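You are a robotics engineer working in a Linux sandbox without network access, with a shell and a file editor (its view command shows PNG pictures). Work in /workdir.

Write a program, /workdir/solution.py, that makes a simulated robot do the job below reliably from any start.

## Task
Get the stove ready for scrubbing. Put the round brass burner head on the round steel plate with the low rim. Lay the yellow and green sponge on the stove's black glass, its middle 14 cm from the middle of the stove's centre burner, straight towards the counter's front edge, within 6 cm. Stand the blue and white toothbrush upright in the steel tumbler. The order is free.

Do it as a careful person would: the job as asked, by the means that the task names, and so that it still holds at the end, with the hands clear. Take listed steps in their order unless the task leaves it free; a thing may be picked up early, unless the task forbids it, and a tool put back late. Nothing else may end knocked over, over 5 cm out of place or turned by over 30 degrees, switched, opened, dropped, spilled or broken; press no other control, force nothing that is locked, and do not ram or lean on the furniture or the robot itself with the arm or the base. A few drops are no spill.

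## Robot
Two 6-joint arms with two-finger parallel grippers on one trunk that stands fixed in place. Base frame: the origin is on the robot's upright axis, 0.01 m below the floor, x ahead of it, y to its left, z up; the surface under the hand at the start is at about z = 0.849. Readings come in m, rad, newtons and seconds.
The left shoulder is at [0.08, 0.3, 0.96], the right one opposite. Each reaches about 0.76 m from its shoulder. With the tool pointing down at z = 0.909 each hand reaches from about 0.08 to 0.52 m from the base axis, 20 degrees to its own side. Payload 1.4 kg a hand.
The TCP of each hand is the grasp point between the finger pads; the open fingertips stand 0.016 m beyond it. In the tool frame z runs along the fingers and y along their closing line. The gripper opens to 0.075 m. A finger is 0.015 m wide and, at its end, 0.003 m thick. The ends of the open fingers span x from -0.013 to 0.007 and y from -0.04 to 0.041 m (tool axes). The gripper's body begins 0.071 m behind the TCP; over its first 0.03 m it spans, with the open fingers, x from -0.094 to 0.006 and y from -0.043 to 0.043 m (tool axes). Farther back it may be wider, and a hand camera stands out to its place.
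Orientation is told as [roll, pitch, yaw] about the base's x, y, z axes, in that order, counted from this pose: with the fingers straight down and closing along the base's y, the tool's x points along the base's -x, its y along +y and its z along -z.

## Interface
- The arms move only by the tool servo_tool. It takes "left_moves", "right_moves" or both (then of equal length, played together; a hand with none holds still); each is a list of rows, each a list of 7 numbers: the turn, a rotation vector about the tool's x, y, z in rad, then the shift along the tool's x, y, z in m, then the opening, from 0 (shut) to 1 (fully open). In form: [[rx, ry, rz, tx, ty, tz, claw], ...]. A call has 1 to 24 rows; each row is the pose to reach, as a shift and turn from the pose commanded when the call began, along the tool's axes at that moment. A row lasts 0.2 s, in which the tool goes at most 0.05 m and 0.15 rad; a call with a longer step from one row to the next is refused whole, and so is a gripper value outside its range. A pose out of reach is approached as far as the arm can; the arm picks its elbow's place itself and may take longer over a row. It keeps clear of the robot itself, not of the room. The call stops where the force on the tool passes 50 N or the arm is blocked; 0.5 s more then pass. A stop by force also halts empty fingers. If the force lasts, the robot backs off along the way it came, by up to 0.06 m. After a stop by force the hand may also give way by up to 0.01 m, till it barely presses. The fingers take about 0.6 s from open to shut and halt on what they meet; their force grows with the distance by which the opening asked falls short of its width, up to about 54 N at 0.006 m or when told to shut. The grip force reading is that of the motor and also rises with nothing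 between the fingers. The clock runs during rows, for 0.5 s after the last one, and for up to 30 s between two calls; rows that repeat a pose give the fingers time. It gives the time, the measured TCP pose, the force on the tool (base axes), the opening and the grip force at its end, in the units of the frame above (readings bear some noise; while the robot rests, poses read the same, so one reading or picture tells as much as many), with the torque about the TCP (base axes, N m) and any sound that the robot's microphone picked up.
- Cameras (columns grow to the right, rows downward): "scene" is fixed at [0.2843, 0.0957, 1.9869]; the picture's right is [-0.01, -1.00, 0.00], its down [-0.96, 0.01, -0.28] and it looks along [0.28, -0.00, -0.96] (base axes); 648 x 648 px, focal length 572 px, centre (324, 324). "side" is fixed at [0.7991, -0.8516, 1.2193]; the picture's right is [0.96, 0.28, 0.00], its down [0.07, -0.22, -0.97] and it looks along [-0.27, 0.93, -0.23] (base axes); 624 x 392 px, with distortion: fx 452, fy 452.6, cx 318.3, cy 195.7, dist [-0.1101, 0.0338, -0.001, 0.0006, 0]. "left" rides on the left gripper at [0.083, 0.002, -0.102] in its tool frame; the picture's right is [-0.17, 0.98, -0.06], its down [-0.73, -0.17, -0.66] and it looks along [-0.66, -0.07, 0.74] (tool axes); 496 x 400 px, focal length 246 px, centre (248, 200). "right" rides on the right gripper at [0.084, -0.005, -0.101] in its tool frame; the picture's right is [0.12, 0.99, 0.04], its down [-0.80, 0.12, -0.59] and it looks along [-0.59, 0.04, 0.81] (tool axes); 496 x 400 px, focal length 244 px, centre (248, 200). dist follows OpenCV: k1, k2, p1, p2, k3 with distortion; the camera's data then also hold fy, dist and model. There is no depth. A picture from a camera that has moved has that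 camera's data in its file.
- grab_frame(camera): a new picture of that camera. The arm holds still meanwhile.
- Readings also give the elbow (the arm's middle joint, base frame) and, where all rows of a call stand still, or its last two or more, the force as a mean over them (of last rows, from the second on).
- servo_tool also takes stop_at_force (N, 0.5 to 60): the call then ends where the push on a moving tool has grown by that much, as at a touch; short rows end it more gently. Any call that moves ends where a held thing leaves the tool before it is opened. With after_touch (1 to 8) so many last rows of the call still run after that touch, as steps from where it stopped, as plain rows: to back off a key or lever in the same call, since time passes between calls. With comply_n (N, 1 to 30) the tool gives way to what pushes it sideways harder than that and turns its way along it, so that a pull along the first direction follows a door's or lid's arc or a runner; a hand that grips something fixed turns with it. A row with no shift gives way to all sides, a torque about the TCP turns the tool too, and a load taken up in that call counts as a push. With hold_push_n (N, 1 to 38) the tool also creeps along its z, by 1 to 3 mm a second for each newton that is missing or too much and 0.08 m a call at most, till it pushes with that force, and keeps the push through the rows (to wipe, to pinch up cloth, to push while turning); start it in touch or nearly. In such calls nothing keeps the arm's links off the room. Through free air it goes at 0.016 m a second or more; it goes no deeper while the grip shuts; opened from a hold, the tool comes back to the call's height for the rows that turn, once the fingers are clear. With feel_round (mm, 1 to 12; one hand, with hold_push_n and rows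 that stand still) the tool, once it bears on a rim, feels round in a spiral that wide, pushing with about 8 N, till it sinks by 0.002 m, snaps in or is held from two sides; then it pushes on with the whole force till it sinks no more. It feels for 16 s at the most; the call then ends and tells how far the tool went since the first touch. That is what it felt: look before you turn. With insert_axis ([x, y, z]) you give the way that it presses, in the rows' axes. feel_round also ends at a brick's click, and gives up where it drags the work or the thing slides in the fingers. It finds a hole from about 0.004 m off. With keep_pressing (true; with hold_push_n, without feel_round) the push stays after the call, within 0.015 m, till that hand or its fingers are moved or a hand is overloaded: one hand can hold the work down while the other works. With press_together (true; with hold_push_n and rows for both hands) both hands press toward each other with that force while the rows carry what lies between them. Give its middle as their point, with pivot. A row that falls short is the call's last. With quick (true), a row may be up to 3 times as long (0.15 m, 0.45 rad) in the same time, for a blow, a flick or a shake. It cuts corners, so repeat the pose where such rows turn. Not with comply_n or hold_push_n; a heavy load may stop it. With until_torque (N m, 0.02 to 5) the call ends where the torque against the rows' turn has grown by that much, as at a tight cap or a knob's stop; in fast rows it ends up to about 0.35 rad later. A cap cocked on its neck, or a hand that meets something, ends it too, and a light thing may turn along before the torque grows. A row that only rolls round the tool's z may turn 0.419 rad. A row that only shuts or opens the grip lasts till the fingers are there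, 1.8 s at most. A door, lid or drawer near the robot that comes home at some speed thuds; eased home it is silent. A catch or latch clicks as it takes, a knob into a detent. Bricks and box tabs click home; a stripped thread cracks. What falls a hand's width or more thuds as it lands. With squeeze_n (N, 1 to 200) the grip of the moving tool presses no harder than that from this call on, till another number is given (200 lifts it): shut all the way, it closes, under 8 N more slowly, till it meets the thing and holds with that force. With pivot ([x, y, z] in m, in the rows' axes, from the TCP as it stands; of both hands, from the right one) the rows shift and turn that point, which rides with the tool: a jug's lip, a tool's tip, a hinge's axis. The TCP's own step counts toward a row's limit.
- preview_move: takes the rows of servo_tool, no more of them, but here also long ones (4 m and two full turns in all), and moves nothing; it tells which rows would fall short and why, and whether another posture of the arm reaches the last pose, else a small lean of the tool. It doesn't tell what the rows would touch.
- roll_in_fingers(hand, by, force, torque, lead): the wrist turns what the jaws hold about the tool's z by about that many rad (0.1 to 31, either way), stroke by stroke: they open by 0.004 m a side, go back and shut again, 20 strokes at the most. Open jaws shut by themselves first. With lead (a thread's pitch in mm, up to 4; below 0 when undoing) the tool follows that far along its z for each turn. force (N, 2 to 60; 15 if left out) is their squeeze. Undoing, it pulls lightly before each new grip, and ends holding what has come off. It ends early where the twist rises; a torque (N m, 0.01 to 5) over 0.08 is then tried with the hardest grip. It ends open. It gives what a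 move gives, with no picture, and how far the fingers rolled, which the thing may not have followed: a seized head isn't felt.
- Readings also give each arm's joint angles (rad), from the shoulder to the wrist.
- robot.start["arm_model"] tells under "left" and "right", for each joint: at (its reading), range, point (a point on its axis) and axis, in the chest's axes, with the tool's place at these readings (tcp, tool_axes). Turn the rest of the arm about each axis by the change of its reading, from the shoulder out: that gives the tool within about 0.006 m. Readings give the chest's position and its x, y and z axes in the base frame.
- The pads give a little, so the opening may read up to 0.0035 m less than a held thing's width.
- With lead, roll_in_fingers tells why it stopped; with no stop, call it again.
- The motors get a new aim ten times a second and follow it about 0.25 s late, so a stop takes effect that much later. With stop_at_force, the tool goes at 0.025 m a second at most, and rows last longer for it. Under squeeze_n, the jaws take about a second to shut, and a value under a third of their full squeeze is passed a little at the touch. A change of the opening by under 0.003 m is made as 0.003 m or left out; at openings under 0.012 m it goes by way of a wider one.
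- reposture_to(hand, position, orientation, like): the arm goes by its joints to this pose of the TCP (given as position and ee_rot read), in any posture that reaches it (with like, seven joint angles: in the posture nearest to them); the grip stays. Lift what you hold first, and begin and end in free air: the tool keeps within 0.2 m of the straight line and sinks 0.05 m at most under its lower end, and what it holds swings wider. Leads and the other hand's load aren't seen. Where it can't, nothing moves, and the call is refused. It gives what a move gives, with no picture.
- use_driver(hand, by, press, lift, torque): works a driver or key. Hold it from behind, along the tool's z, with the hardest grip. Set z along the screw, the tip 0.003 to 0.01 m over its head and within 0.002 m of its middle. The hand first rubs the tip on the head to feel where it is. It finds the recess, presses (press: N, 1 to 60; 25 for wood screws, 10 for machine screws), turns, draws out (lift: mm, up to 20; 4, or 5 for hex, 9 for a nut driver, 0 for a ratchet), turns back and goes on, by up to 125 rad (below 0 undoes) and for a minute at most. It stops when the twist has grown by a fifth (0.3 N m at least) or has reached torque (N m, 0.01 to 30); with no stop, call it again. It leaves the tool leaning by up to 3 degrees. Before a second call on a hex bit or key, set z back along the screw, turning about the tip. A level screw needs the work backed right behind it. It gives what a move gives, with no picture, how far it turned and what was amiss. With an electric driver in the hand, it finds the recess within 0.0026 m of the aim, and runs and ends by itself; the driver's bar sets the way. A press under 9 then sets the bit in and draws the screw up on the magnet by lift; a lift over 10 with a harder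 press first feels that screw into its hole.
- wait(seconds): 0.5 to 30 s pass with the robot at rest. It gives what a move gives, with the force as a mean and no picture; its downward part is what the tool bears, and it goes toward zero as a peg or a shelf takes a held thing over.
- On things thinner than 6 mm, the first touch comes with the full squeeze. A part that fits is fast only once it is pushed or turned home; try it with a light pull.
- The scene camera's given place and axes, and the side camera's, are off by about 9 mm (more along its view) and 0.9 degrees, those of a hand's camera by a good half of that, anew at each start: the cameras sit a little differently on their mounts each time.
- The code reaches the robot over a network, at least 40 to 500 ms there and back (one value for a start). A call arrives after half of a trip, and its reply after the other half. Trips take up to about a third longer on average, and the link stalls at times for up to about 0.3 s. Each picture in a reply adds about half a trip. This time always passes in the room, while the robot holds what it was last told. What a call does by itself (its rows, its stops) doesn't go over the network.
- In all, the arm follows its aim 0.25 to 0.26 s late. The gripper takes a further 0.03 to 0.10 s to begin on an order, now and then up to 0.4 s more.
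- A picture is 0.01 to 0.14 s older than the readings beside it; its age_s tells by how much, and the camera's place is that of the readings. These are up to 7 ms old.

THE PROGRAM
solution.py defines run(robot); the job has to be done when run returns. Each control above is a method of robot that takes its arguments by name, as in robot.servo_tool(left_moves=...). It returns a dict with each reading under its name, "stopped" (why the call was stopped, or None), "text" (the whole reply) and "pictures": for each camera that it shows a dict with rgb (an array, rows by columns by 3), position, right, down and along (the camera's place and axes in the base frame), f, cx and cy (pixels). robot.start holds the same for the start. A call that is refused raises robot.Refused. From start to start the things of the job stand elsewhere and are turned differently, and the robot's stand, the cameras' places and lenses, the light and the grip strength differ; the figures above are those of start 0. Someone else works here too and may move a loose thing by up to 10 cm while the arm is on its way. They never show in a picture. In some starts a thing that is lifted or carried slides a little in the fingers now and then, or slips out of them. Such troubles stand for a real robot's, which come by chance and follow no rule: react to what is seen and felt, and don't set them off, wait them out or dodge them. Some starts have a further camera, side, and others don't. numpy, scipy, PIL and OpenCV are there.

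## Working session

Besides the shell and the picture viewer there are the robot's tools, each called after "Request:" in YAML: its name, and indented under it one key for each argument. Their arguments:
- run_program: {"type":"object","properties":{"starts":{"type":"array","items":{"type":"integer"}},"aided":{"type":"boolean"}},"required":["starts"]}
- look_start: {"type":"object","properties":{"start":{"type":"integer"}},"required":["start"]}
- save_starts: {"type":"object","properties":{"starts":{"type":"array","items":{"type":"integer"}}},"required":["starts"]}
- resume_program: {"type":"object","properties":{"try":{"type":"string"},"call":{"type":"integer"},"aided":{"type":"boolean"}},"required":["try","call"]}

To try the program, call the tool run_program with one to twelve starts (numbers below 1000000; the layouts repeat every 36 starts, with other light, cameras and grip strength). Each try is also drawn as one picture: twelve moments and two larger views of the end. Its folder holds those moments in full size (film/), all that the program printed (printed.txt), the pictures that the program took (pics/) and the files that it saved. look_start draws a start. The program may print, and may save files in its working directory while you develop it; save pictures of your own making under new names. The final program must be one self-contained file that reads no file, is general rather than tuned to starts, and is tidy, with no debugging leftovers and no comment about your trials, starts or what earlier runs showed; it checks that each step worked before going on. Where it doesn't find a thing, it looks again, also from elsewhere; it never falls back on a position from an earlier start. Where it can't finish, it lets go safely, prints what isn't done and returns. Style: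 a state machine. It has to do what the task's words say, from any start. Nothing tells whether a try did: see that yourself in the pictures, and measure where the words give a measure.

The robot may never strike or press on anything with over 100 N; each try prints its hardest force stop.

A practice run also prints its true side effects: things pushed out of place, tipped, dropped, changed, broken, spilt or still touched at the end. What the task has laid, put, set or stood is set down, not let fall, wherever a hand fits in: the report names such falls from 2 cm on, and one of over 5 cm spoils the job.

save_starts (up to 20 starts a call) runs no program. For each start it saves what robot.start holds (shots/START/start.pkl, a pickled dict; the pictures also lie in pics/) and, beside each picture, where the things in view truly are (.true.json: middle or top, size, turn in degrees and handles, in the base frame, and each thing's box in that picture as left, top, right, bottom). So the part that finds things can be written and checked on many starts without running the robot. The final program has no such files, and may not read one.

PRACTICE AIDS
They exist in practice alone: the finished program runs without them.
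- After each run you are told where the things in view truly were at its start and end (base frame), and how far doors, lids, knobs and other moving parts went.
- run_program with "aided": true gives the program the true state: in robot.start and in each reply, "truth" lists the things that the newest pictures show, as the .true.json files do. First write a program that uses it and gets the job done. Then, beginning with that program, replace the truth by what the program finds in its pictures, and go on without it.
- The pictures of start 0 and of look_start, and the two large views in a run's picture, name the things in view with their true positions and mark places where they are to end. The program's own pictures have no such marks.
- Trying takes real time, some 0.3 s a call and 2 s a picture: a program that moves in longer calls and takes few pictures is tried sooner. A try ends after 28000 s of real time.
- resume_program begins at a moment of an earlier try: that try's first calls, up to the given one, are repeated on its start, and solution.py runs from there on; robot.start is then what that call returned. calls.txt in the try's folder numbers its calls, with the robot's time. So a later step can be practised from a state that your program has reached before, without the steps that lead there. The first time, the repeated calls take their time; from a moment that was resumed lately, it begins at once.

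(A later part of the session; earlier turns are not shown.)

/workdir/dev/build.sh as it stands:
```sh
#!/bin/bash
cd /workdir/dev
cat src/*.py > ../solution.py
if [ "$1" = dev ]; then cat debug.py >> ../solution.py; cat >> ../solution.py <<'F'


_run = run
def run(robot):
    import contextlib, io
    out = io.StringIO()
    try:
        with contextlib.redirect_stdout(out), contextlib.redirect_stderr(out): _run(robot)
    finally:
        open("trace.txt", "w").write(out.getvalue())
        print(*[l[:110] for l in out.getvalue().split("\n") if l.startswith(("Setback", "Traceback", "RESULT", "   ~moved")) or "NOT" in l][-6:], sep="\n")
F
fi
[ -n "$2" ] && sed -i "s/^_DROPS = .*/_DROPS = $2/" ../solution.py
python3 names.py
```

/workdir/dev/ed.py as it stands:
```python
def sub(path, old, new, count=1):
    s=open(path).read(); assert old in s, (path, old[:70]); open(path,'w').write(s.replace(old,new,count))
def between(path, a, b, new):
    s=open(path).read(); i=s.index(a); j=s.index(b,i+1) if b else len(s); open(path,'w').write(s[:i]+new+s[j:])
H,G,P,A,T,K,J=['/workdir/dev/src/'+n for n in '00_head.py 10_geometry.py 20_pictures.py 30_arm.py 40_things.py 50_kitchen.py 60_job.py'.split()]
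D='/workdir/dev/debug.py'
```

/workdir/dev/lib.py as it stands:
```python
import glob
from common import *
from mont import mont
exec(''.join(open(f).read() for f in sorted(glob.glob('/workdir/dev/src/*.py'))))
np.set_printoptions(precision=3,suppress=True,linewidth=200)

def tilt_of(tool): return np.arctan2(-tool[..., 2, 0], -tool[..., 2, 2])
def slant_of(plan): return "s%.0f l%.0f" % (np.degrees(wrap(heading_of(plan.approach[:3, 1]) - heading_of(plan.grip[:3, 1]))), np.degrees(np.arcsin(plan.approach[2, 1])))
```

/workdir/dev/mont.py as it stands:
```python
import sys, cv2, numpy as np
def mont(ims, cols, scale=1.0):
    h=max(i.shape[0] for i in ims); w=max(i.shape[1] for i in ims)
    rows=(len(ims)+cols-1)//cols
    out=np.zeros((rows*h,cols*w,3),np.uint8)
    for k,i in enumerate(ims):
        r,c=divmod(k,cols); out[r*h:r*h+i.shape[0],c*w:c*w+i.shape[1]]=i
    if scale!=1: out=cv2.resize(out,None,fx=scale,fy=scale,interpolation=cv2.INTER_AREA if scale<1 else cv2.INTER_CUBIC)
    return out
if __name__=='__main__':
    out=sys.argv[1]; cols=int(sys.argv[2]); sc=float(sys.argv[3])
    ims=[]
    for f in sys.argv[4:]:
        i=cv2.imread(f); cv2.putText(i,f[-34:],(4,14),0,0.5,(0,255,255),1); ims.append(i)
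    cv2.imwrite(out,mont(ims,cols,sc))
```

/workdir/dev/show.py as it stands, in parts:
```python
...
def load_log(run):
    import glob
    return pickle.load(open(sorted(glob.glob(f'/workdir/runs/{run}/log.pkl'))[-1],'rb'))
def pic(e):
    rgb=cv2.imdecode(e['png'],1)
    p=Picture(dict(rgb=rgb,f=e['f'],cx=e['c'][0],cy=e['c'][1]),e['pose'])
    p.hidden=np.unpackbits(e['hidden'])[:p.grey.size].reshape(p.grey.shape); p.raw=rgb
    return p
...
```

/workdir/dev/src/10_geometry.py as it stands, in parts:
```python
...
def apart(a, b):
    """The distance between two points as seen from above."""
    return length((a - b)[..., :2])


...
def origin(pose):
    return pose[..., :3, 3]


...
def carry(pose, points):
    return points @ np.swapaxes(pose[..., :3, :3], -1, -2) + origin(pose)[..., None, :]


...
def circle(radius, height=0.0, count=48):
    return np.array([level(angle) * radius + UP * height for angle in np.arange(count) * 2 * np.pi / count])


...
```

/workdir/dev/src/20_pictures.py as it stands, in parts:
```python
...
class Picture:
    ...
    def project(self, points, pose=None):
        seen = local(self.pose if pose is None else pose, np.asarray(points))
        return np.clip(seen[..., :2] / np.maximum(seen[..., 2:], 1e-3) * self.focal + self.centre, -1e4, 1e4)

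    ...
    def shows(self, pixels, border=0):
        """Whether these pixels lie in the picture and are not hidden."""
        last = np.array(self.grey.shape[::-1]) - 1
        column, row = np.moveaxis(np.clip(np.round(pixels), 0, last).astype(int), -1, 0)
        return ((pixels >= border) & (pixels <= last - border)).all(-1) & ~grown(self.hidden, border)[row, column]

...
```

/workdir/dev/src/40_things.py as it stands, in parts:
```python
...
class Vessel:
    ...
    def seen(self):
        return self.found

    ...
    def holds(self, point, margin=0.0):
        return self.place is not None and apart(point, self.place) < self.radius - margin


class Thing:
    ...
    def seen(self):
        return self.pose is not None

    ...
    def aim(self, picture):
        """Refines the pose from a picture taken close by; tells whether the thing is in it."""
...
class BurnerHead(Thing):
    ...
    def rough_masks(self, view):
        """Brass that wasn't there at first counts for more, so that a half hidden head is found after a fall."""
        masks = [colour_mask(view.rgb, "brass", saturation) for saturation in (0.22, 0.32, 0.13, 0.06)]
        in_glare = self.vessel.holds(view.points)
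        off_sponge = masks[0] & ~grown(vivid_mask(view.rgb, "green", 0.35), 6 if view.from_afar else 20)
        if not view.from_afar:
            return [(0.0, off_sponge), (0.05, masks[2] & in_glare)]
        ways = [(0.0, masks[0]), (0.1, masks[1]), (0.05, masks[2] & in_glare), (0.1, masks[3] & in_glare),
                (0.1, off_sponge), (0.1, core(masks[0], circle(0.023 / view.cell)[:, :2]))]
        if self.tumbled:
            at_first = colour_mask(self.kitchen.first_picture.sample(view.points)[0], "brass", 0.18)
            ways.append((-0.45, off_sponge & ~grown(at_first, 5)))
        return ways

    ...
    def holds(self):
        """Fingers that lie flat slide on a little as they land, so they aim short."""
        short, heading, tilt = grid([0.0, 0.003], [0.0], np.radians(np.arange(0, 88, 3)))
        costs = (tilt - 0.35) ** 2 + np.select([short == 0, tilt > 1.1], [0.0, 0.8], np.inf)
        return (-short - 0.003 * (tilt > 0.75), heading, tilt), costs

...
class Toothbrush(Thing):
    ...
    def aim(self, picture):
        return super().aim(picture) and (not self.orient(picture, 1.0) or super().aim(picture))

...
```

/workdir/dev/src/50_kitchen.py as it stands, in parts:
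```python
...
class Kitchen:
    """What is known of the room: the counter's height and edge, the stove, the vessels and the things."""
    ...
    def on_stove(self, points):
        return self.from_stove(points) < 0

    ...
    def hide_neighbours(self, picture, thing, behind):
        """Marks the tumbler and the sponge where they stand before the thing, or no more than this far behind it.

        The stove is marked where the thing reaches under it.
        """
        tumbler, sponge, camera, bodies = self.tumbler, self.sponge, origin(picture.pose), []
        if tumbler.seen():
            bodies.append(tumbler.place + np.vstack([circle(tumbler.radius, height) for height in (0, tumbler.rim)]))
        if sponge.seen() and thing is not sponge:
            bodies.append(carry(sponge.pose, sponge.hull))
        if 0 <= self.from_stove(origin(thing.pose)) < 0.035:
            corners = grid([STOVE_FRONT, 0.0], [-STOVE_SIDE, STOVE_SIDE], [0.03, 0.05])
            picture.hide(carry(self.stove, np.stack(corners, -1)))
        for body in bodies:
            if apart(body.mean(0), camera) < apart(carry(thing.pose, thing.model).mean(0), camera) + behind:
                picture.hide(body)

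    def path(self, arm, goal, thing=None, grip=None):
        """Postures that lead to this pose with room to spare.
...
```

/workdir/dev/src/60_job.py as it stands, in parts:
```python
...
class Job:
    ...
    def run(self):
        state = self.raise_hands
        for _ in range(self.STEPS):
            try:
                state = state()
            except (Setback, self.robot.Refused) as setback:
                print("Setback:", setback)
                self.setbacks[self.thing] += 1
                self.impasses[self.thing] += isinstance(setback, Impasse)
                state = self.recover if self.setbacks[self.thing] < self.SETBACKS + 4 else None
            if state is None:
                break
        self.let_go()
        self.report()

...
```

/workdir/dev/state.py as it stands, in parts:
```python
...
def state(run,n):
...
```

View /workdir/dev/m1.png

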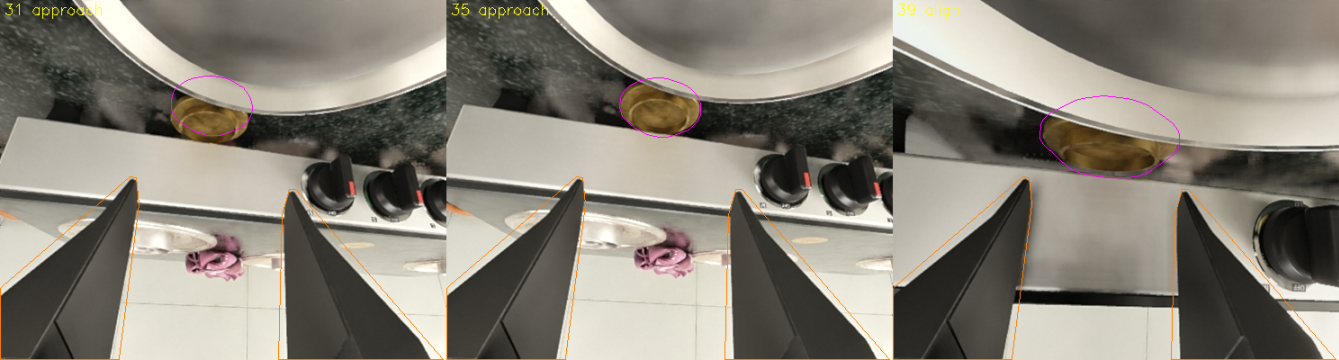

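```bash
cd /workdir/dev; cat > /tmp/e1.py <<'E'
import sys; sys.path.insert(0,'/workdir/dev')
from ed import *
sub(K,'''        """Marks the tumbler and the sponge where they stand before the thing, or no more than this far behind it.
''','''        """Marks the vessels and the sponge where they stand before the thing, or no more than this far behind it.
''')
sub(K,'''        tumbler, sponge, camera, bodies = self.tumbler, self.sponge, origin(picture.pose), []
        if tumbler.seen():
            bodies.append(tumbler.place + np.vstack([circle(tumbler.radius, height) for height in (0, tumbler.rim)]))
''','''        (plate, tumbler), sponge, bodies = self.vessels, self.sponge, []
        camera, points = origin(picture.pose), carry(thing.pose, thing.model)
        if tumbler.seen():
            bodies.append(tumbler.place + np.vstack([circle(tumbler.radius, height) for height in (0, tumbler.rim)]))
        if plate.seen() and thing.tumbled and not (plate.holds(points.mean(0)) or self.on_stove(points.mean(0))):
            bodies.append(plate.place + circle(plate.radius + 0.004, plate.rim))
''')
sub(K,'''apart(carry(thing.pose, thing.model).mean(0), camera) + behind:''','''apart(points.mean(0), camera) + behind:''')
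sub(J,'''except (Setback, self.robot.Refused) as setback:
                print("Setback:", setback)''','''except (Setback, self.robot.Refused, ValueError, cv2.error) as setback:
                print("Setback:", setback)''')
E
python3 /tmp/e1.py; ./build.sh dev; grep -n "def hide" -A12 src/20_pictures.py; grep -n "def fit_outline" -A48 src/20_pictures.py; grep -n "def circle" -A5 src/10_geometry.py
```

```text
38:    def hide(self, points, pose=None):
39-        """Marks the pixels that a convex body with these corners covers."""
40-        cv2.fillConvexPoly(self.hidden, cv2.convexHull(self.project(points, pose).astype(np.int32)), 1)
41-
42-    def shows(self, pixels, border=0):
43-        """Whether these pixels lie in the picture and are not hidden."""
44-        last = np.array(self.grey.shape[::-1]) - 1
45-        column, row = np.moveaxis(np.clip(np.round(pixels), 0, last).astype(int), -1, 0)
46-        return ((pixels >= border) & (pixels <= last - border)).all(-1) & ~grown(self.hidden, border)[row, column]
47-
48-    def sample(self, points):
49-        """The colours at a two-dimensional array of points, and where they are in view."""
50-        pixels = self.project(points).astype(np.float32)
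227:def fit_outline(picture, mask, model, placed, spreads, trust=(1.0, 1.0)):
228-    """Fits a convex model, put in place by placed(parameters), to the patch of the mask that suits it best.
229-
230-    Trust holds the weights of the outline's lower side, which reflections blur, and of its upper one, which sheen does.
231-    Returns the pose and the misfit in pixels, or None and infinity.
232-    """
233-    spokes = circle(1.0, count=32)[:, :2]
234-    guess = carry(placed(np.zeros(len(spreads))), model)
235-    hull = cv2.convexHull(picture.project(guess).astype(np.float32))[:, 0]
236-    candidates = [(0.0, patch) for patch in patches(mask & (picture.hidden == 0), 0.15 * cv2.contourArea(hull))[:3]]
237-    if candidates and np.ptp(hull, axis=0).max() < 300:
238-        largest = candidates[0][1]
239-        for doubt, share, fringe in ((0.1, 0.35, 2), (1.0, 0.65, 4)):
240-            near_core = grown(core(largest, share * hull), fringe)
241-            candidates += [(doubt, patch) for patch in patches(largest & near_core, 1)[:1]]
242-    upward = spokes @ unit(np.diff(picture.project([guess.mean(0), guess.mean(0) + UP * 0.01]), axis=0)[0])
243-    weights = np.select([upward < -0.2, upward > 0.3], trust, 1.0)
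244-    found = [(np.inf, None, np.inf)]
245-    for doubt, patch in candidates:
246-        edge = outline(patch).astype(float)
247-        extents = edge @ spokes.T
248-        usable = ~((extents > extents.max(0) - 1.0) & ~picture.shows(edge, 3)[:, None]).any(0) & (weights > 0)
249-        if usable.sum() < 0.35 * np.count_nonzero(weights):
250-            continue
251-
252-        def misfits(parameters):
253-            drawn = picture.project(carry(placed(parameters), model)) @ spokes[usable].T
254-            return (drawn.max(0) - extents.max(0)[usable]) * weights[usable]
255-
256-        parameters = robust_fit(misfits, spreads)
257-        misfit = np.abs(misfits(parameters)).mean()
258-        found.append((misfit + doubt + 0.5 * length(parameters / spreads), placed(parameters), misfit))
259-    return min(found, key=lambda each: each[0])[1:]
260-
261-
262-def find_fingertips(picture, expected):
263-    """The pixels of both dark fingertips before a light background, or None."""
264-    tips = []
265-    along = unit(np.array([[0, 1], [-1, 0]]) @ (expected[1] - expected[0]))
266-    for left, top in np.round(expected).astype(int) - [42, 28]:
267-        window = cv2.GaussianBlur(picture.grey, (0, 0), 0.7)[max(top, 0):top + 72, max(left, 0):left + 84]
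268-        light, dark = np.median(window[:12]), np.percentile(window, 3)
269-        fingers = [patch for patch in patches(window < (light + dark) / 2, 60) if patch[-1].any()]
270-        if light < 1.6 * dark + 10 or not fingers or fingers[0][0].any():
271-            return None
272-        pixels = np.argwhere(fingers[0])[:, ::-1] + [max(left, 0), max(top, 0)]
273-        tips.append(pixels[pixels @ along > (pixels @ along).max() - 2.0].mean(0) + along * 1.5)
274-    return np.array(tips)
275-
98:def circle(radius, height=0.0, count=48):
99-    return np.array([level(angle) * radius + UP * height for angle in np.arange(count) * 2 * np.pi / count])
100-
101-
102-def box_distance(points, low, high):
103-    outside = np.maximum(np.subtract(low, points), points - high)
```

Request:
resume_program:
  try: "033_start126"
  call: 107
  aided: true

```text
start 126: the program ran to its end; ended at 742 s after 305 calls; force stops 0; side effects: head small tipped; head small was dropped, not set down; small burner head was let fall 8 cm into its place; picture: runs/035_start126/film.png
truly, at the start (base frame, m): small burner head middle [0.702, 0.034, 0.958], turned -83.0 degrees; steel plate middle [0.5, -0.154, 0.859], turned -6.0 degrees; sponge middle [0.431, 0.049, 0.862]; gas stove middle [0.856, 0.053, 0.903], turned -83.0 degrees; old toothbrush middle [0.535, -0.507, 0.854], turned -179.0 degrees; steel tumbler middle [0.577, -0.404, 0.892], turned 7.0 degrees; large burner knob middle [0.631, 0.091, 0.906], turned to 0.0 degrees (shut 0.0, open 170.0); top stove unit pan drawer middle [0.606, -0.113, 0.726], slid to 0.0 (shut 0.0, open 0.475); large burner drip tray middle [0.748, 0.283, 0.944], turned -83.0 degrees; medium burner knob middle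 [0.647, -0.041, 0.906], turned to 0.0 degrees (shut 0.0, open 170.0); small burner knob middle [0.639, 0.025, 0.906], turned to 0.0 degrees (shut 0.0, open 170.0); medium burner drip tray middle [0.804, -0.198, 0.944], turned -83.0 degrees; right vessel cupboard door middle [0.358, 0.293, 0.461], turned to 0.0 degrees (shut 0.0, open 108.0)
truly, at the end (base frame, m): small burner head middle [0.66, -0.16, 0.858], turned 70.0 degrees; steel plate middle [0.499, -0.154, 0.859], turned -6.0 degrees; sponge middle [0.738, 0.041, 0.962]; gas stove middle [0.856, 0.053, 0.903], turned -83.0 degrees; old toothbrush middle [0.6, -0.409, 0.944], turned -8.0 degrees; steel tumbler middle [0.577, -0.404, 0.892], turned 7.0 degrees
truly, parts that move: large burner knob turns from 0 (shut) to 170 (open) degrees: 0 at the start, 0 to 0 on the way, 0 at the end; top stove unit pan drawer slides from 0 (shut) to 475 (open) mm: 0 at the start, 0 to 0 on the way, 0 at the end; medium burner knob turns from 0 (shut) to 170 (open) degrees: 0 at the start, 0 to 0.3 on the way, 0.3 at the end; small burner knob turns from 0 (shut) to 170 (open) degrees: 0 at the start, 0 to 0 on the way, 0 at the end; right vessel cupboard door turns from 0 (shut) to 108 (open) degrees: 0 at the start, 0 to 0 on the way, 0 at the end; middle stove unit pan drawer slides from 0 (shut) to 475 (open) mm: 0 at the start, 0 to 0 on the way, 0 at the end
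Setback: no grip brings the burner head to its place
Setback: no grip brings the burner head to its place
Setback: no grip brings the burner head to its place
Setback: no grip brings the burner head to its place
The burner head is NOT on the plate.
RESULT head 161 z-1 t180 | sponge 13 b153 z116 | brush 24 z98 t81 tumbler t0 | tries 28 2 3
```

```bash
cd /workdir/dev; cut -c1-150 ../runs/035_start126/trace.txt | grep -v "follow\|found" | sed -n 8,60p; grep -n "tumbled" debug.py
```

```text
SURVEY [call 26 t 222 cpu 13]
CHOOSE [call 28 t 228 cpu 19]
   plan burner head ('cost 2.66', 'right', 'tilt 36', 'x -0.004', 'q', array([15., 57., 52., 36., 11., 16.]), 'skew -17 lean 0', 'stop', None)
APPROACH [call 28 t 228 cpu 19]
   aim True misfit 0.10 scale 1.002 err [-2.8 -2.2  1.5] tilt 180/0
CHOOSE [call 32 t 240 cpu 20]
   plan burner head ('cost 2.04', 'right', 'tilt 39', 'x -0.005', 'q', array([13., 54., 58., 29., -0., -0.]), 'skew 0 lean 0', 'stop', None)
APPROACH [call 32 t 240 cpu 21]
   aim False misfit inf scale nan err [-2.8 -2.2  1.5] tilt 180/0
   aim True misfit 0.11 scale 1.000 err [-0.6 -1.4  0.3] tilt 180/0
ALIGN [call 38 t 246 cpu 22]
   settle 0 miss [-0.2 -0.1  0.6]
   aim True misfit 0.62 scale 0.999 err [21.2 -3.  -2.5] tilt 180/0
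CHOOSE [call 41 t 251 cpu 23]
   plan burner head None
DRAG [call 41 t 251 cpu 23]
Setback: the burner head is out of reach
RECOVER [call 41 t 251 cpu 23]
SURVEY [call 42 t 254 cpu 23]
CHOOSE [call 44 t 260 cpu 29]
   plan burner head ('cost 2.66', 'right', 'tilt 36', 'x -0.004', 'q', array([15., 57., 52., 36., 11., 16.]), 'skew -17 lean 0', 'stop', None)
APPROACH [call 44 t 260 cpu 30]
   aim True misfit 0.08 scale 1.002 err [-2.4 -2.   1.3] tilt 180/0
CHOOSE [call 48 t 271 cpu 30]
   plan burner head ('cost 2.17', 'right', 'tilt 39', 'x -0.005', 'q', array([13., 54., 57., 29.,  0.,  0.]), 'skew 0 lean 0', 'stop', None)
APPROACH [call 48 t 271 cpu 31]
   aim False misfit inf scale nan err [-2.4 -2.   1.3] tilt 180/0
   aim True misfit 0.16 scale 1.000 err [-0.7 -1.9  1. ] tilt 180/0
ALIGN [call 54 t 277 cpu 32]
   settle 0 miss [0.8 0.6 1.1]
   aim True misfit 0.58 scale 0.999 err [18.5 -3.2 -3.4] tilt 180/0
CHOOSE [call 57 t 282 cpu 33]
   plan burner head None
DRAG [call 57 t 282 cpu 33]
Setback: the burner head is out of reach
RECOVER [call 57 t 282 cpu 34]
SURVEY [call 58 t 285 cpu 34]
CHOOSE [call 60 t 291 cpu 40]
   plan sponge ('cost 1.70', 'left', 'tilt 45', 'x 0.028', 'q', array([-33.,  13., 127.,  -5.,   5.,   5.]), 'skew 0 lean 0', 'stop', None)
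   matches 21 of 7 pictures
   calib left [ 0.  -0.4  0.2  1.1 -1.9  0.5] mount [-3.8  2.6 -4.5] counter 0.8420 [0.846, 0.96] ties 130 stove [-1.6  0.7] goal [749.2  40.7 942. ] 
SURVEY [call 78 t 322 cpu 48]
CHOOSE [call 80 t 330 cpu 53]
   plan sponge ('cost 1.73', 'left', 'tilt 48', 'x 0.028', 'q', array([-32.,  11., 131., -10.,   6.,   5.]), 'skew 0 lean 0', 'stop', None)
APPROACH [call 80 t 330 cpu 55]
   aim True misfit 0.22 scale 1.030 err [-1.3  2.6  3.1]
ALIGN [call 84 t 344 cpu 55]
   settle 0 miss [-1.7  0.3 -0.4]
   aim True misfit 0.23 scale 1.006 err [-0.9  5.   1. ]
   settle 1 miss [ 0.7 -0.1  0.3]
   aim True misfit 0.20 scale 1.007 err [-1.   5.5  0.8]
GRASP [call 89 t 349 cpu 56]
   touch -0.2 miss [ 0.2 -0.5 -0.4] z: 901.2/1 897.2/2 893.3/2 889.9/2 885.5/2 881.5/3 877.2/3 873.3/2
144:        job.kitchen.head.tumbled = True
```

```bash
cd /workdir/dev; cat > /tmp/h.py <<'E'
import sys; sys.path.insert(0,'/workdir/dev')
from show import *
for e in load_log('035_start126'):
    if e['thing']=='burner head' and e['cam']!='scene' and e['n']<60 and e['state'] in('approach','align'):
        p=pic(e); px=p.project(carry(e['believed'],BurnerHead.model))
        k=Kitchen([]); 
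        print(e['n'],e['state'],p.shows(px).mean(), list(e.keys()) if e['n']==31 else '')
E
python3 /tmp/h.py; cat state.py | head -40
```

```text
31 approach 1.0 ['n', 'state', 'cam', 'pose', 'tool', 'thing', 'believed', 'grip', 'hidden', 'truth', 'counter', 'tumbler', 'stove', 'edge', 'plate', 'png', 'f', 'c']
35 approach 1.0 
37 approach 1.0 
41 align 1.0 
47 approach 1.0 
51 approach 1.0 
53 approach 1.0 
57 align 1.0 
"""state(run, n): a Job as it was at a logged picture"""
from show import *
class R:
    Refused=KeyError
def state(run,n):
    e=next(e for e in load_log(run) if e['n']>=n); r=R(); r.start=pickle.load(open('/workdir/shots/0/start.pkl','rb'))
    j=Job(r); k=j.kitchen; k.counter,k.stove,k.edge,k.plate.place,k.tumbler.place=[e[x] for x in ('counter','stove','edge','plate','tumbler')]
    if k.tumbler.place is None: k.tumbler.place=np.r_[e['truth']['steel tumbler']['centre'][:2],k.counter]
    for t in k.things:
        x=e['truth'][N[t.name]]; t.pose=k.resting(standing(x['centre'],np.radians(x.get('yaw') or 0)))
        if t.name==e['thing']:
            j.thing=t
            if e['believed'] is not None: t.pose=e['believed']
    for a in j.arms: a.reading=a.kinematics.posture(j.rest_pose(a,1.2))
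    return j
```

```bash
cd /workdir/dev; cat > /tmp/h.py <<'E'
import sys; sys.path.insert(0,'/workdir/dev')
from state import *
for e in load_log('035_start126'):
    if e['thing']=='burner head' and e['cam']!='scene' and e['n']<60 and e['state'] in('approach','align'):
        p=pic(e); px=p.project(carry(e['believed'],BurnerHead.model))
        j=state('035_start126',e['n']); k=j.kitchen; k.plate.found=True; k.head.tumbled=True
        k.hide_neighbours(p,k.head,0)
        print(e['n'],e['state'],p.shows(px).mean())
E
python3 /tmp/h.py; sed -n 215,240p src/40_things.py
```

```text
31 approach 0.640625
35 approach 0.5364583333333334
37 approach 0.5677083333333334
41 align 0.5885416666666666
47 approach 0.640625
51 approach 0.5416666666666666
53 approach 0.5677083333333334
57 align 0.5989583333333334
    def on_plate(self):
        return self.seen() and self.vessel.holds(origin(self.pose), 0.036)

    def done(self):
        return self.on_plate() and not self.tumbled


class SpongeSide(Thing):
    """The yellow layer of a sponge that stands on its side."""

    patch_size, patch_height = (SPONGE_LENGTH, 0.024), SPONGE_WIDTH

    def rough_masks(self, view):
        by_green = grown(colour_mask(view.rgb, "green"), 22)
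        return [(0.1, colour_mask(view.rgb, "yellow", saturation, 110) & by_green) for saturation in (0.12, 0.25)]


class Sponge(Thing):
    name, place = "sponge", "on the glass before the centre burner"
    colour, patch_size, patch_height = "green", (SPONGE_LENGTH, SPONGE_WIDTH), SPONGE_HEIGHT
    model = np.vstack([circle(radius, z, 12) + [x, y, 0] for x in (-0.039, 0.039) for y in (-0.024, 0.024)
                       for radius, z in ((0.003, 0.0), (0.006, 0.003), (0.006, 0.03), (0.004, SPONGE_HEIGHT))])
    hull = np.array(list(itertools.product((-0.045, 0.045), (-0.03, 0.03), (0.0, SPONGE_HEIGHT))))
    balls = np.array([[x, y, 0.016, 0.017] for x in (-0.03, 0.0, 0.03) for y in (-0.015, 0.015)])
    claw, squeeze, widths = FULL_OPENING, 6, (0.038, 0.068)
    swings, across = [0.0, 1.0, -1.0], 0.0014
```

```bash
cd /workdir/dev; cat > /tmp/h.py <<'E'
import sys; sys.path.insert(0,'/workdir/dev')
from state import *
for run in ('034_start126','035_start126'):
  L=load_log(run)
  for e in L:
    if e['thing']=='burner head' and e['cam']!='scene' and e['n']<60 and e['state'] in('approach','align'):
        out=[]
        j=state(run,e['n']); k=j.kitchen; k.plate.found=True; k.head.tumbled=True
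        for s,tl in ((0.06,.15),(0.06,.001),(0.004,.15),(0.004,.001),(0.002,.001)):
            p=pic(e); k.head.pose=e['believed']
            k.head.credit=lambda pic,s=s,tl=tl:([s,s,min(s,0.01),0.01,0.015,tl,tl],(0.3,1.0))
            ok=k.head.aim(p)
            out.append((ok,np.round(1000*(origin(k.head.pose)[:2]-e['truth']['small burner head']['centre'][:2]))))
        print(e['n'],e['state'],*['%s %s'%(str(o[0])[0],o[1]) for o in out])
E
python3 /tmp/h.py
```

```text
31 approach T [-3. -3.] T [-3. -3.] T [-6. -4.] T [-5. -4.] T [-8. -4.]
35 approach T [-3. -4.] T [-2. -4.] T [-2. -4.] T [-2. -4.] T [-2. -4.]
39 align T [24. -2.] T [ 4. -3.] T [ 2. -4.] T [ 2. -3.] T [ 1. -4.]
45 approach T [-2. -3.] T [-2. -3.] T [-5. -4.] T [-5. -4.] T [-8. -4.]
49 approach T [-1. -6.] T [-1. -6.] T [-1. -6.] T [-1. -6.] T [-1. -6.]
53 align T [39. -0.] T [ 6. -3.] T [ 4. -4.] T [ 4. -3.] T [ 2. -4.]
31 approach T [-3. -2.] T [-3. -2.] T [-5. -3.] T [-5. -3.] T [-7. -3.]
35 approach F [-3. -2.] F [-3. -2.] F [-3. -2.] F [-3. -2.] F [-3. -2.]
37 approach T [-1. -1.] T [-0. -1.] T [-2. -2.] T [-2. -2.] T [-2. -2.]
41 align T [21. -3.] T [24. -2.] T [ 2. -3.] T [ 3. -3.] T [ 2. -3.]
47 approach T [-2. -2.] T [-2. -2.] T [-5. -2.] T [-5. -3.] T [-7. -3.]
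51 approach F [-2. -2.] F [-2. -2.] F [-2. -2.] F [-2. -2.] F [-2. -2.]
53 approach T [-1. -2.] T [-1. -2.] T [-1. -2.] T [-1. -2.] T [-2. -2.]
57 align T [19. -3.] T [ 4. -3.] T [ 3. -3.] T [ 3. -3.] T [ 2. -3.]
```

```bash
cd /workdir/dev; cat > /tmp/e1.py <<'E'
import sys; sys.path.insert(0,'/workdir/dev')
from ed import *
sub(T,'''        if self.tumbled:
            return [0.06, 0.06, 0.01, 0.01, 0.015, 0.15, 0.15], (0.3, 1.0)
''','''        """A head that has tumbled may lie askew, or so far hidden that the picture tells little."""
        if self.tumbled:
            in_view = picture.shows(picture.project(carry(self.pose, self.model))).mean() > 0.75
            return [*([0.06, 0.06, 0.01] if in_view else [0.004] * 3), 0.01, 0.015, 0.15, 0.15], (0.3, 1.0)
''')
E
python3 /tmp/e1.py; ./build.sh dev
```

```text
(no output)
```

Request:
resume_program:
  try: "033_start126"
  call: 107
  aided: true

```text
start 126: the program ran to its end; ended at 885 s after 417 calls; force stops 0; side effects: head small tipped; head small was dropped, not set down; small burner head was let fall 8 cm into its place; picture: runs/036_start126/film.png
truly, at the start (base frame, m): small burner head middle [0.702, 0.034, 0.958], turned -83.0 degrees; steel plate middle [0.5, -0.154, 0.859], turned -6.0 degrees; sponge middle [0.431, 0.049, 0.862]; gas stove middle [0.856, 0.053, 0.903], turned -83.0 degrees; old toothbrush middle [0.535, -0.507, 0.854], turned -179.0 degrees; steel tumbler middle [0.577, -0.404, 0.892], turned 7.0 degrees; large burner knob middle [0.631, 0.091, 0.906], turned to 0.0 degrees (shut 0.0, open 170.0); top stove unit pan drawer middle [0.606, -0.113, 0.726], slid to 0.0 (shut 0.0, open 0.475); large burner drip tray middle [0.748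, 0.283, 0.944], turned -83.0 degrees; medium burner knob middle [0.647, -0.041, 0.906], turned to 0.0 degrees (shut 0.0, open 170.0); small burner knob middle [0.639, 0.025, 0.906], turned to 0.0 degrees (shut 0.0, open 170.0); medium burner drip tray middle [0.804, -0.198, 0.944], turned -83.0 degrees; right vessel cupboard door middle [0.358, 0.293, 0.461], turned to 0.0 degrees (shut 0.0, open 108.0)
truly, at the end (base frame, m): small burner head middle [0.66, -0.16, 0.858], turned 70.0 degrees; steel plate middle [0.499, -0.154, 0.859], turned -6.0 degrees; sponge middle [0.741, 0.039, 0.962]; gas stove middle [0.856, 0.053, 0.903], turned -83.0 degrees; old toothbrush middle [0.601, -0.409, 0.945], turned -6.0 degrees; steel tumbler middle [0.58, -0.404, 0.892], turned 8.0 degrees
truly, parts that move: large burner knob turns from 0 (shut) to 170 (open) degrees: 0 at the start, 0 to 0 on the way, 0 at the end; top stove unit pan drawer slides from 0 (shut) to 475 (open) mm: 0 at the start, 0 to 0 on the way, 0 at the end; medium burner knob turns from 0 (shut) to 170 (open) degrees: 0 at the start, 0 to 0.3 on the way, 0 at the end; small burner knob turns from 0 (shut) to 170 (open) degrees: 0 at the start, 0 to 0 on the way, 0 at the end; right vessel cupboard door turns from 0 (shut) to 108 (open) degrees: 0 at the start, 0 to 0 on the way, 0 at the end; middle stove unit pan drawer slides from 0 (shut) to 475 (open) mm: 0 at the start, 0 to 0 on the way, 0 at the end
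Setback: the burner head is out of reach
Setback: no grip brings the burner head to its place
Setback: the fingers don't get down beside the burner head
Setback: the fingers don't get down beside the burner head
The burner head is NOT on the plate.
RESULT head 161 z-1 t180 | sponge 10 b150 z116 | brush 22 z99 t84 tumbler t0 | tries 29 2 5
```

```bash
cd /workdir/dev; cut -c1-170 ../runs/036_start126/trace.txt | grep -v "follow\|found" | sed -n 8,50p; grep "touch" ../runs/036_start126/trace.txt | cut -c1-170; cat src/30_arm.py | sed -n 1,243p
```

```text
SURVEY [call 26 t 222 cpu 13]
CHOOSE [call 28 t 228 cpu 18]
   plan burner head ('cost 2.49', 'right', 'tilt 36', 'x -0.004', 'q', array([15., 57., 53., 36., 11., 16.]), 'skew -17 lean 0', 'stop', None)
APPROACH [call 28 t 228 cpu 19]
   aim True misfit 0.19 scale 0.995 err [-5.6 -3.5  1.6] tilt 180/0
CHOOSE [call 32 t 239 cpu 20]
   plan burner head ('cost 2.00', 'right', 'tilt 39', 'x -0.005', 'q', array([13., 53., 60., 28., -0., -0.]), 'skew 0 lean 0', 'stop', None)
APPROACH [call 32 t 239 cpu 20]
   aim True misfit 0.12 scale 0.995 err [-3.6 -5.3  1.4] tilt 180/0
ALIGN [call 36 t 243 cpu 21]
   settle 1 miss [3.  0.4 1.4]
   aim True misfit 1.10 scale 0.989 err [ 1.6 -4.3 -0.3] tilt 180/0
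CHOOSE [call 40 t 249 cpu 22]
   plan burner head ('cost 2.60', 'right', 'tilt 42', 'x -0.005', 'q', array([12., 53., 63., 22.,  0.,  0.]), 'skew 0 lean 0', 'stop', None)
APPROACH [call 40 t 249 cpu 23]
   aim True misfit 0.84 scale 1.000 err [ 0.3 -1.6  0.1] tilt 180/0
ALIGN [call 44 t 254 cpu 24]
   settle 0 miss [ 0.2 -0.3  1.1]
   aim True misfit 0.87 scale 0.999 err [34.5  3.  -7.4] tilt 180/0
CHOOSE [call 47 t 259 cpu 25]
   plan burner head None
DRAG [call 47 t 259 cpu 25]
Setback: the burner head is out of reach
RECOVER [call 47 t 259 cpu 26]
SURVEY [call 48 t 262 cpu 26]
CHOOSE [call 50 t 267 cpu 32]
   plan burner head ('cost 2.49', 'right', 'tilt 36', 'x -0.004', 'q', array([15., 57., 53., 36., 11., 16.]), 'skew -17 lean 0', 'stop', None)
APPROACH [call 50 t 267 cpu 32]
   aim True misfit 0.24 scale 0.993 err [-5.3 -2.7  1.2] tilt 180/0
CHOOSE [call 54 t 279 cpu 33]
   plan burner head ('cost 2.06', 'right', 'tilt 39', 'x -0.005', 'q', array([13., 54., 60., 28., -0., -0.]), 'skew 0 lean 0', 'stop', None)
APPROACH [call 54 t 279 cpu 34]
   aim True misfit 0.13 scale 0.995 err [-3.6 -3.1  0.8] tilt 180/0
ALIGN [call 58 t 283 cpu 34]
   settle 0 miss [ 1.  -0.6  0.8]
   aim True misfit 1.13 scale 0.990 err [ 1.6 -3.7  0.1] tilt 180/0
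   settle 2 miss [-1.9  0.3  0.2]
   aim True misfit 0.74 scale 0.999 err [17.9 -3.7 -3.8] tilt 180/0
CHOOSE [call 64 t 291 cpu 36]
   plan burner head None
DRAG [call 64 t 291 cpu 36]
Setback: the burner head is out of reach
RECOVER [call 64 t 291 cpu 36]
   touch -0.8 miss [-0.5  0.  -0.6] z: 901.0/3 896.6/3 893.4/3 888.9/2 884.8/2 880.8/2 876.1/2 872.5/3
   touch -1.1 miss [ 1.1  0.4 -3.3] z: 993.6/1 983.8/2 980.3/2 977.8/3 973.6/1 971.1/0 970.1/0 969.7/2 970.4/-1
   touch 9.6 miss [3.5 0.7 9.6] z: 870.3/2 864.7/3 864.5/5 864.2/9 864.2/8 863.9/9 864.5/2
   touch 8.9 miss [ 3.2 -0.1  9.3] z: 873.6/1 864.7/5 864.5/6 864.3/6 864.0/8 863.8/9 864.7/4
   touch 3.3 miss [0.8 0.6 3.5] z: 878.2/1 874.1/1 867.1/1 865.8/3 865.3/5 865.6/-1
   touch 1.1 miss [-1.4 -0.5  1.3] z: 885.1/1 874.4/2 870.9/2 867.6/2 865.7/4 865.6/6 865.3/7 865.7/3
   touch 6.8 miss [ 6.8 -0.1  1.6] z: 1088.8/4 1081.6/3 1071.7/3 1061.5/2 1050.9/3 1041.5/3 1030.1/3 1020.5/2 1009.9/2 1001.6/2 997.5/2 993.9/2 992.2/3 992.4/-0
   touch 14.0 miss [ 9.   2.1 11.4] z: 888.7/2 883.8/5 882.1/3 882.1/6 881.1/7 881.6/4
   touch 15.0 miss [ 9.   1.8 12.7] z: 887.0/0 885.8/4 884.8/5 882.5/6 883.0/3
   touch 14.6 miss [ 7.8 -2.8 12.9] z: 891.6/4 888.2/5 885.7/8 884.1/11 883.2/12 881.5/13 881.7/9
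   touch 16.5 miss [ 9.1 -1.4 14.5] z: 892.4/4 891.5/7 887.1/6 885.7/8 884.4/10 883.2/12 883.6/7
   touch 14.8 miss [ 9.4  0.2 12.4] z: 887.3/2 883.4/5 882.2/4 882.2/5 882.9/3


# The arms

class Descent(NamedTuple):
    """How to feel for a surface. The touch is expected between early above a pose and beyond below it.

    Firmness is the way that the command goes on to make sure of it; push is the part of that way that stays.
    """

    early: float
    beyond: float
    firmness: float
    push: float = 0.0


class Arm:
    """Moves one arm and keeps its readings.

    Reading and command are postures as the motors count them. All other postures and poses are true ones: the
    calibration adds an offset to each joint and shifts the base so that the TCP of the home posture stays in place.
    """

    # Balls (x, y, z, radius) in the tool's axes; a finger's y counts outward from its pad.
    FINGER = np.array([[0.002, 0.001, 0.011, 0.005], [-0.005, 0.001, 0.011, 0.005], [-0.003, 0.002, -0.008, 0.009],
                       [-0.005, 0.007, -0.03, 0.011], [-0.025, 0.007, -0.028, 0.011], [-0.008, 0.013, -0.055, 0.014],
                       [-0.035, 0.013, -0.055, 0.014], [-0.06, 0.012, -0.057, 0.014], [-0.082, 0.01, -0.068, 0.013]])
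    BODY = np.array([[x, y, -0.087, 0.018] for x in (-0.011, -0.044, -0.077) for y in (-0.03, 0.0, 0.03)]
                    + [[-0.044, 0.0, z, 0.033] for z in (-0.125, -0.165)]
                    + [[x, 0.0, -0.109, 0.008] for x in (0.0, 0.016, 0.032, 0.048, 0.064)])
    FINGER_HULL = np.array([[x, y, 0.016] for x in (0.007, -0.01) for y in (0.0, 0.003)]
                           + [[x, y, z] for x, z in ((0.007, -0.06), (0.007, -0.08), (-0.094, -0.07))
                              for y in (0.0, 0.028)])
    BODY_HULL = np.array(list(itertools.product((0.0, -0.094), (-0.07, 0.07), (-0.069, -0.14))))
    STIFFNESS = np.array([80.0, 80.0, 80.0, 10.0, 10.0, 10.0])

    def __init__(self, robot, hand):
        self.robot, self.hand = robot, hand
        points = robot.start["arm_model"][hand]["point"]
        base = np.array([*points[0][:2], points[1][2]]) + robot.start["chest position"]
        self.nominal = self.kinematics = Kinematics(base)
        self.offsets = np.zeros(6)
        self.calibrated = False
        self.counter, self.scene_fix = COUNTER_HEIGHT, np.eye(4)
        self.take(robot.start)
        self.home = self.command = self.reading
        self.command_known = True
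        self.claw, self.load = self.opening, 0.0
        self.told_mount = self.mount = inverse(self.pose) @ camera_pose(robot.start["pictures"][hand])

    def take(self, reply):
        rotation = Rotation.from_euler("xyz", reply[self.hand + "_ee_rot"]).as_rotvec()
        self.reading = self.nominal.posture(motion(rotation, reply[self.hand + "_position"]) @ TOOL_DOWN)
        self.opening = reply[self.hand + "_opening"]
        self.reply = reply

    @property
    def posture(self):
        return self.reading + self.offsets

    @property
    def pose(self):
        return self.kinematics.pose(self.posture)

    def kinematics_with(self, offsets):
        shifted = origin(self.nominal.pose(self.home + offsets)) - origin(self.nominal.pose(self.home))
        return Kinematics(self.nominal.base - shifted)

    def calibrate(self, pictures, readings, matches, tips):
        """Finds the joints' offsets, the camera's mount and the counter's height that explain the pictures."""
        lens = pictures[0]

        def misfits(p):
            mount = self.told_mount @ motion(p[6:9], p[9:12])
            cameras = self.kinematics_with(p[:6]).pose(readings + p[:6]) @ mount
            rows = [(lens.project(lens.on_plane(a, COUNTER_HEIGHT + p[12], cameras[i]), cameras[j]) - b) / 4
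                    for i, j, a, b in matches]
            rows += [(lens.project(FINGERTIPS, mount) - tips) / 1.7] * len(matches)
            return np.concatenate([row.ravel() for row in rows])

        fit = robust_fit(misfits, [0.01] * 3 + [0.04] * 3 + [0.007] * 3 + [0.004, 0.004, 0.008, 0.02])
        self.offsets, self.mount, self.calibrated = fit[:6], self.told_mount @ motion(fit[6:9], fit[9:12]), True
        self.kinematics, self.counter = self.kinematics_with(self.offsets), COUNTER_HEIGHT + fit[12]
        for picture, reading in zip(pictures, readings):
            picture.pose = self.kinematics.pose(reading + self.offsets) @ self.mount

    def tie_in(self, scene, ties):
        """Corrects the scene camera's pose, so that it shows things where this arm finds them."""
        def misfits(p):
            return (scene.project(points, scene.pose @ motion(p[:3], p[3:])) - pixels).ravel() / 4

        if ties:
            points, pixels = map(np.array, zip(*ties))
            fit = robust_fit(misfits, [0.012] * 3 + [0.008, 0.008, 0.015])
            self.scene_fix = motion(fit[:3], fit[3:])
            scene.pose = scene.pose @ self.scene_fix

    def leeway(self, poses):
        """How far each joint is from its limits. A nearly straight elbow, where readings go astray, counts as one."""
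        postures = np.stack([self.kinematics.posture(poses) - self.offsets, self.nominal.posture(poses)])
        return np.minimum(postures - Kinematics.LOW - [0, 0, 0.27, 0, 0, 0], Kinematics.HIGH - postures).min(0)

    def heading_to(self, point):
        return heading_of(point - self.kinematics.base)

    def balls(self, postures, opening):
        """The middles and radii of balls round the hand (fingers first), the wrist and the forearm."""
        _, elbow, wrist, hub, tool = self.kinematics.chain(postures)
        finger = self.FINGER[:, :3] + np.multiply.outer(opening, [[0, 0.5, 0]])
        body = np.vstack([self.BODY, [*origin(self.mount @ shift([0, 0, -0.012])), 0.018]])
        links = [origin(hub @ shift([-0.06, 0, 0]))] + [wrist + (elbow - wrist) * share for share in (0, 0.25, 0.5, 1)]
        middles = [carry(tool, part) for part in (finger, finger * [1, -1, 1], body[:, :3])] + [np.stack(links, -2)]
        radii = np.r_[self.FINGER[:, 3], self.FINGER[:, 3], body[:, 3], [0.042] * len(links)]
        return np.concatenate(middles, -2), radii

    def look(self):
        shot = self.robot.grab_frame(camera=self.hand)["pictures"][self.hand]
        self.reading = self.nominal.posture(camera_pose(shot) @ inverse(self.told_mount))
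        picture = Picture(shot, self.pose @ self.mount)
        finger = self.FINGER_HULL + [0, self.opening / 2, 0]
        for part in (finger, finger * [1, -1, 1], self.BODY_HULL):
            picture.hide(part, self.mount)
        return picture

    def hide_in(self, picture):
        """Marks what the arm hides in a picture from above."""
        *joints, hub, _ = self.kinematics.chain(self.posture)
        for a, b in zip(joints, joints[1:] + [origin(hub)]):
            picture.hide(np.vstack([a + circle(0.06), b + circle(0.06)]))
        for middle, radius in zip(*self.balls(self.posture, self.opening)):
            picture.hide(middle + circle(radius + 0.006))

    def play(self, commands, **options):
        for first in range(0, len(commands), 24):
            part = np.clip(commands[first:first + 24], Kinematics.LOW + [0, 0, 0.15, 0, 0, 0], Kinematics.HIGH)
            steps = inverse(self.nominal.pose(self.command)) @ self.nominal.pose(part)
            rows = np.c_[rotation_of(steps), origin(steps), np.full(len(part), np.clip(self.claw / FULL_OPENING, 0, 1))]
            self.take(self.robot.servo_tool(**{self.hand + "_moves": rows.tolist()}, **options))
            self.command = part[-1]
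            if self.reply["stopped"] or "out of reach" in self.reply["text"]:
                self.command, self.command_known = self.reading, False
                raise Setback(f"the {self.hand} arm stopped short ({self.reply['stopped'] or 'out of reach'})")

    def restate_command(self):
        """After a stop the commanded pose is unknown; this commands the present one outright."""
        if not self.command_known:
            command, pose = self.reading, self.nominal.pose(self.reading) @ TOOL_DOWN
            angles = Rotation.from_matrix(pose[:3, :3]).as_euler("xyz")
            joints = self.reply[self.hand + "_joint angles"]
            self.take(self.robot.reposture_to(hand=self.hand, position=origin(pose).tolist(),
                                              orientation=angles.tolist(), like=joints))
            self.command, self.command_known = command, True

    def lag(self, posture):
        """By how much friction keeps each joint behind its command."""
        reach = apart(origin(self.kinematics.pose(posture)), self.kinematics.base)
        return np.array([0.004, 0.002 + 0.025 * reach ** 2, 0.007, 0.007, 0.005, 0.005])

    def sag(self, posture):
        """By how much the load in the hand pulls each joint off its command."""
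        rises = self.kinematics.pose(posture + 1e-4 * np.eye(6))[:, 2, 3] - self.kinematics.pose(posture)[2, 3]
        return -self.load * rises / 1e-4 / self.STIFFNESS

    def follow(self, waypoints, pace=1.0):
        """Goes through the postures, easing in and out, with the command ahead of each joint by its lag."""
        waypoints = [self.posture, *waypoints]
        fine = np.concatenate([np.linspace(a, b, 40) for a, b in zip(waypoints, waypoints[1:])])
        poses = self.kinematics.pose(fine)
        steps = inverse(poses[:-1]) @ poses[1:]
        rows = np.max([length(origin(steps)) / 0.034, length(rotation_of(steps)) / 0.115,
                       np.abs(np.diff(fine, axis=0)).max(1) / 0.2], 0)
        rows = np.r_[0, np.cumsum(rows)] / pace
        count = int(np.ceil(rows[-1])) + 2
        speeds = np.minimum(np.minimum(np.arange(count), np.arange(count)[::-1]) + 1, 3)
        marks = np.cumsum(speeds) / speeds.sum() * rows[-1]
        commands, previous, lead = [], self.posture, self.command - self.reading + self.sag(self.posture)
        for posture in np.array([np.interp(marks, rows, joint) for joint in fine.T]).T:
            change, lag = posture - previous, self.lag(posture)
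            held = np.clip(lead, -lag, lag)
            wanted = held + (lag * np.sign(change) - held) * np.minimum(np.abs(change) / 0.008, 1)
            lead = lead + np.clip(wanted - lead, -0.012, 0.012)
            commands.append(posture - self.offsets + lead - self.sag(posture))
            previous = posture
        self.play(commands)

    def jacobian(self):
        """For each joint, the TCP's shift and the tool's turn (as a shift at 0.12 m) per radian, in the tool's axes."""
        steps = inverse(self.pose) @ self.kinematics.pose(self.posture + 1e-4 * np.eye(6))
        return np.c_[origin(steps), 0.12 * rotation_of(steps)].T / 1e-4

    def settle(self, pose, across=0.002):
        """Nudges the joints through their friction until the tool is at the pose, most exactly across the fingers."""
        for _ in range(10):
            step = inverse(self.pose) @ pose
            miss = np.concatenate([origin(step), 0.12 * rotation_of(step)])
            if abs(miss[1]) < across and length(miss) < 0.005:
                return
            jacobian = self.jacobian()
            change = np.linalg.solve(jacobian.T @ jacobian + 0.025 ** 2 * np.eye(6), jacobian.T @ miss)
            if length(miss) < 0.005:
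                joint = np.argmax(jacobian[1] ** 2 / (jacobian ** 2).sum(0))
                change = np.eye(6)[joint] * miss[1] / jacobian[1, joint]
            change *= np.abs(change) * length(jacobian.T) > min(across, 0.0012)
            lead = self.command - self.reading + self.sag(self.posture)
            slack = np.maximum(0.6 * self.lag(self.posture) - lead * np.sign(change), 0)
            command = self.command + np.clip(0.8 * change + np.sign(change) * slack, -0.025, 0.025)
            self.play([np.clip(command, self.reading - 0.07, self.reading + 0.07)])

    def touch_down(self, pose, way_up, descent):
        """Sinks on the pose until the tool stops following; returns how far above the pose that was."""
        early, beyond, firmness, push = descent

        def above(height, drift=0.0):
            return self.kinematics.posture(shift(way_up * height + drift) @ pose)

        self.follow([above(self.pose[2, 3] - pose[2, 3] - 0.014)], 0.3)
        height, missed = self.pose[2, 3] - pose[2, 3], 0.0
        while height > -beyond and missed < (firmness if height < early else 0.012):
            step = np.clip(height - early, 0.004, 0.004 if missed else 0.01)
            drift = np.clip(0.5 * (origin(pose) + way_up * height - origin(self.pose)), -0.002, 0.002) * (missed == 0)
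            self.play([self.command + above(height - step, drift) - above(height)])
            sunk, height = height - (self.pose[2, 3] - pose[2, 3]), self.pose[2, 3] - pose[2, 3]
            missed = 0.0 if sunk > 0.6 * step else missed + (step - sunk if sunk > -0.001 else 0.3 * step)
        if missed:
            self.play([self.command + above(height + missed - push) - above(height)])
        return height

    def bear_down(self, force):
        """Presses down on what the fingers touch with this force, in the same posture."""
        before, self.load = self.sag(self.posture), -force
        self.play(np.linspace(self.command, self.command + before - self.sag(self.posture), 6)[1:])

    def set_claw(self, opening, squeeze=200, rows=1):
        self.claw = opening
        self.play([self.command] * rows, squeeze_n=squeeze)

    def shut(self, squeeze):
        """Shuts the fingers. On a thin thing they may overshoot the squeeze; then they take it anew."""
        self.set_claw(0.0, squeeze, rows=3)
        for gap in (0.007, 0.008, 0.009, 0.01):
            if self.opening > 0.002 and self.reply[self.hand + "_grip_force"] > 2 * squeeze + 6:
                self.set_claw(self.opening + gap)
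                self.set_claw(0.0, squeeze, rows=3)
```

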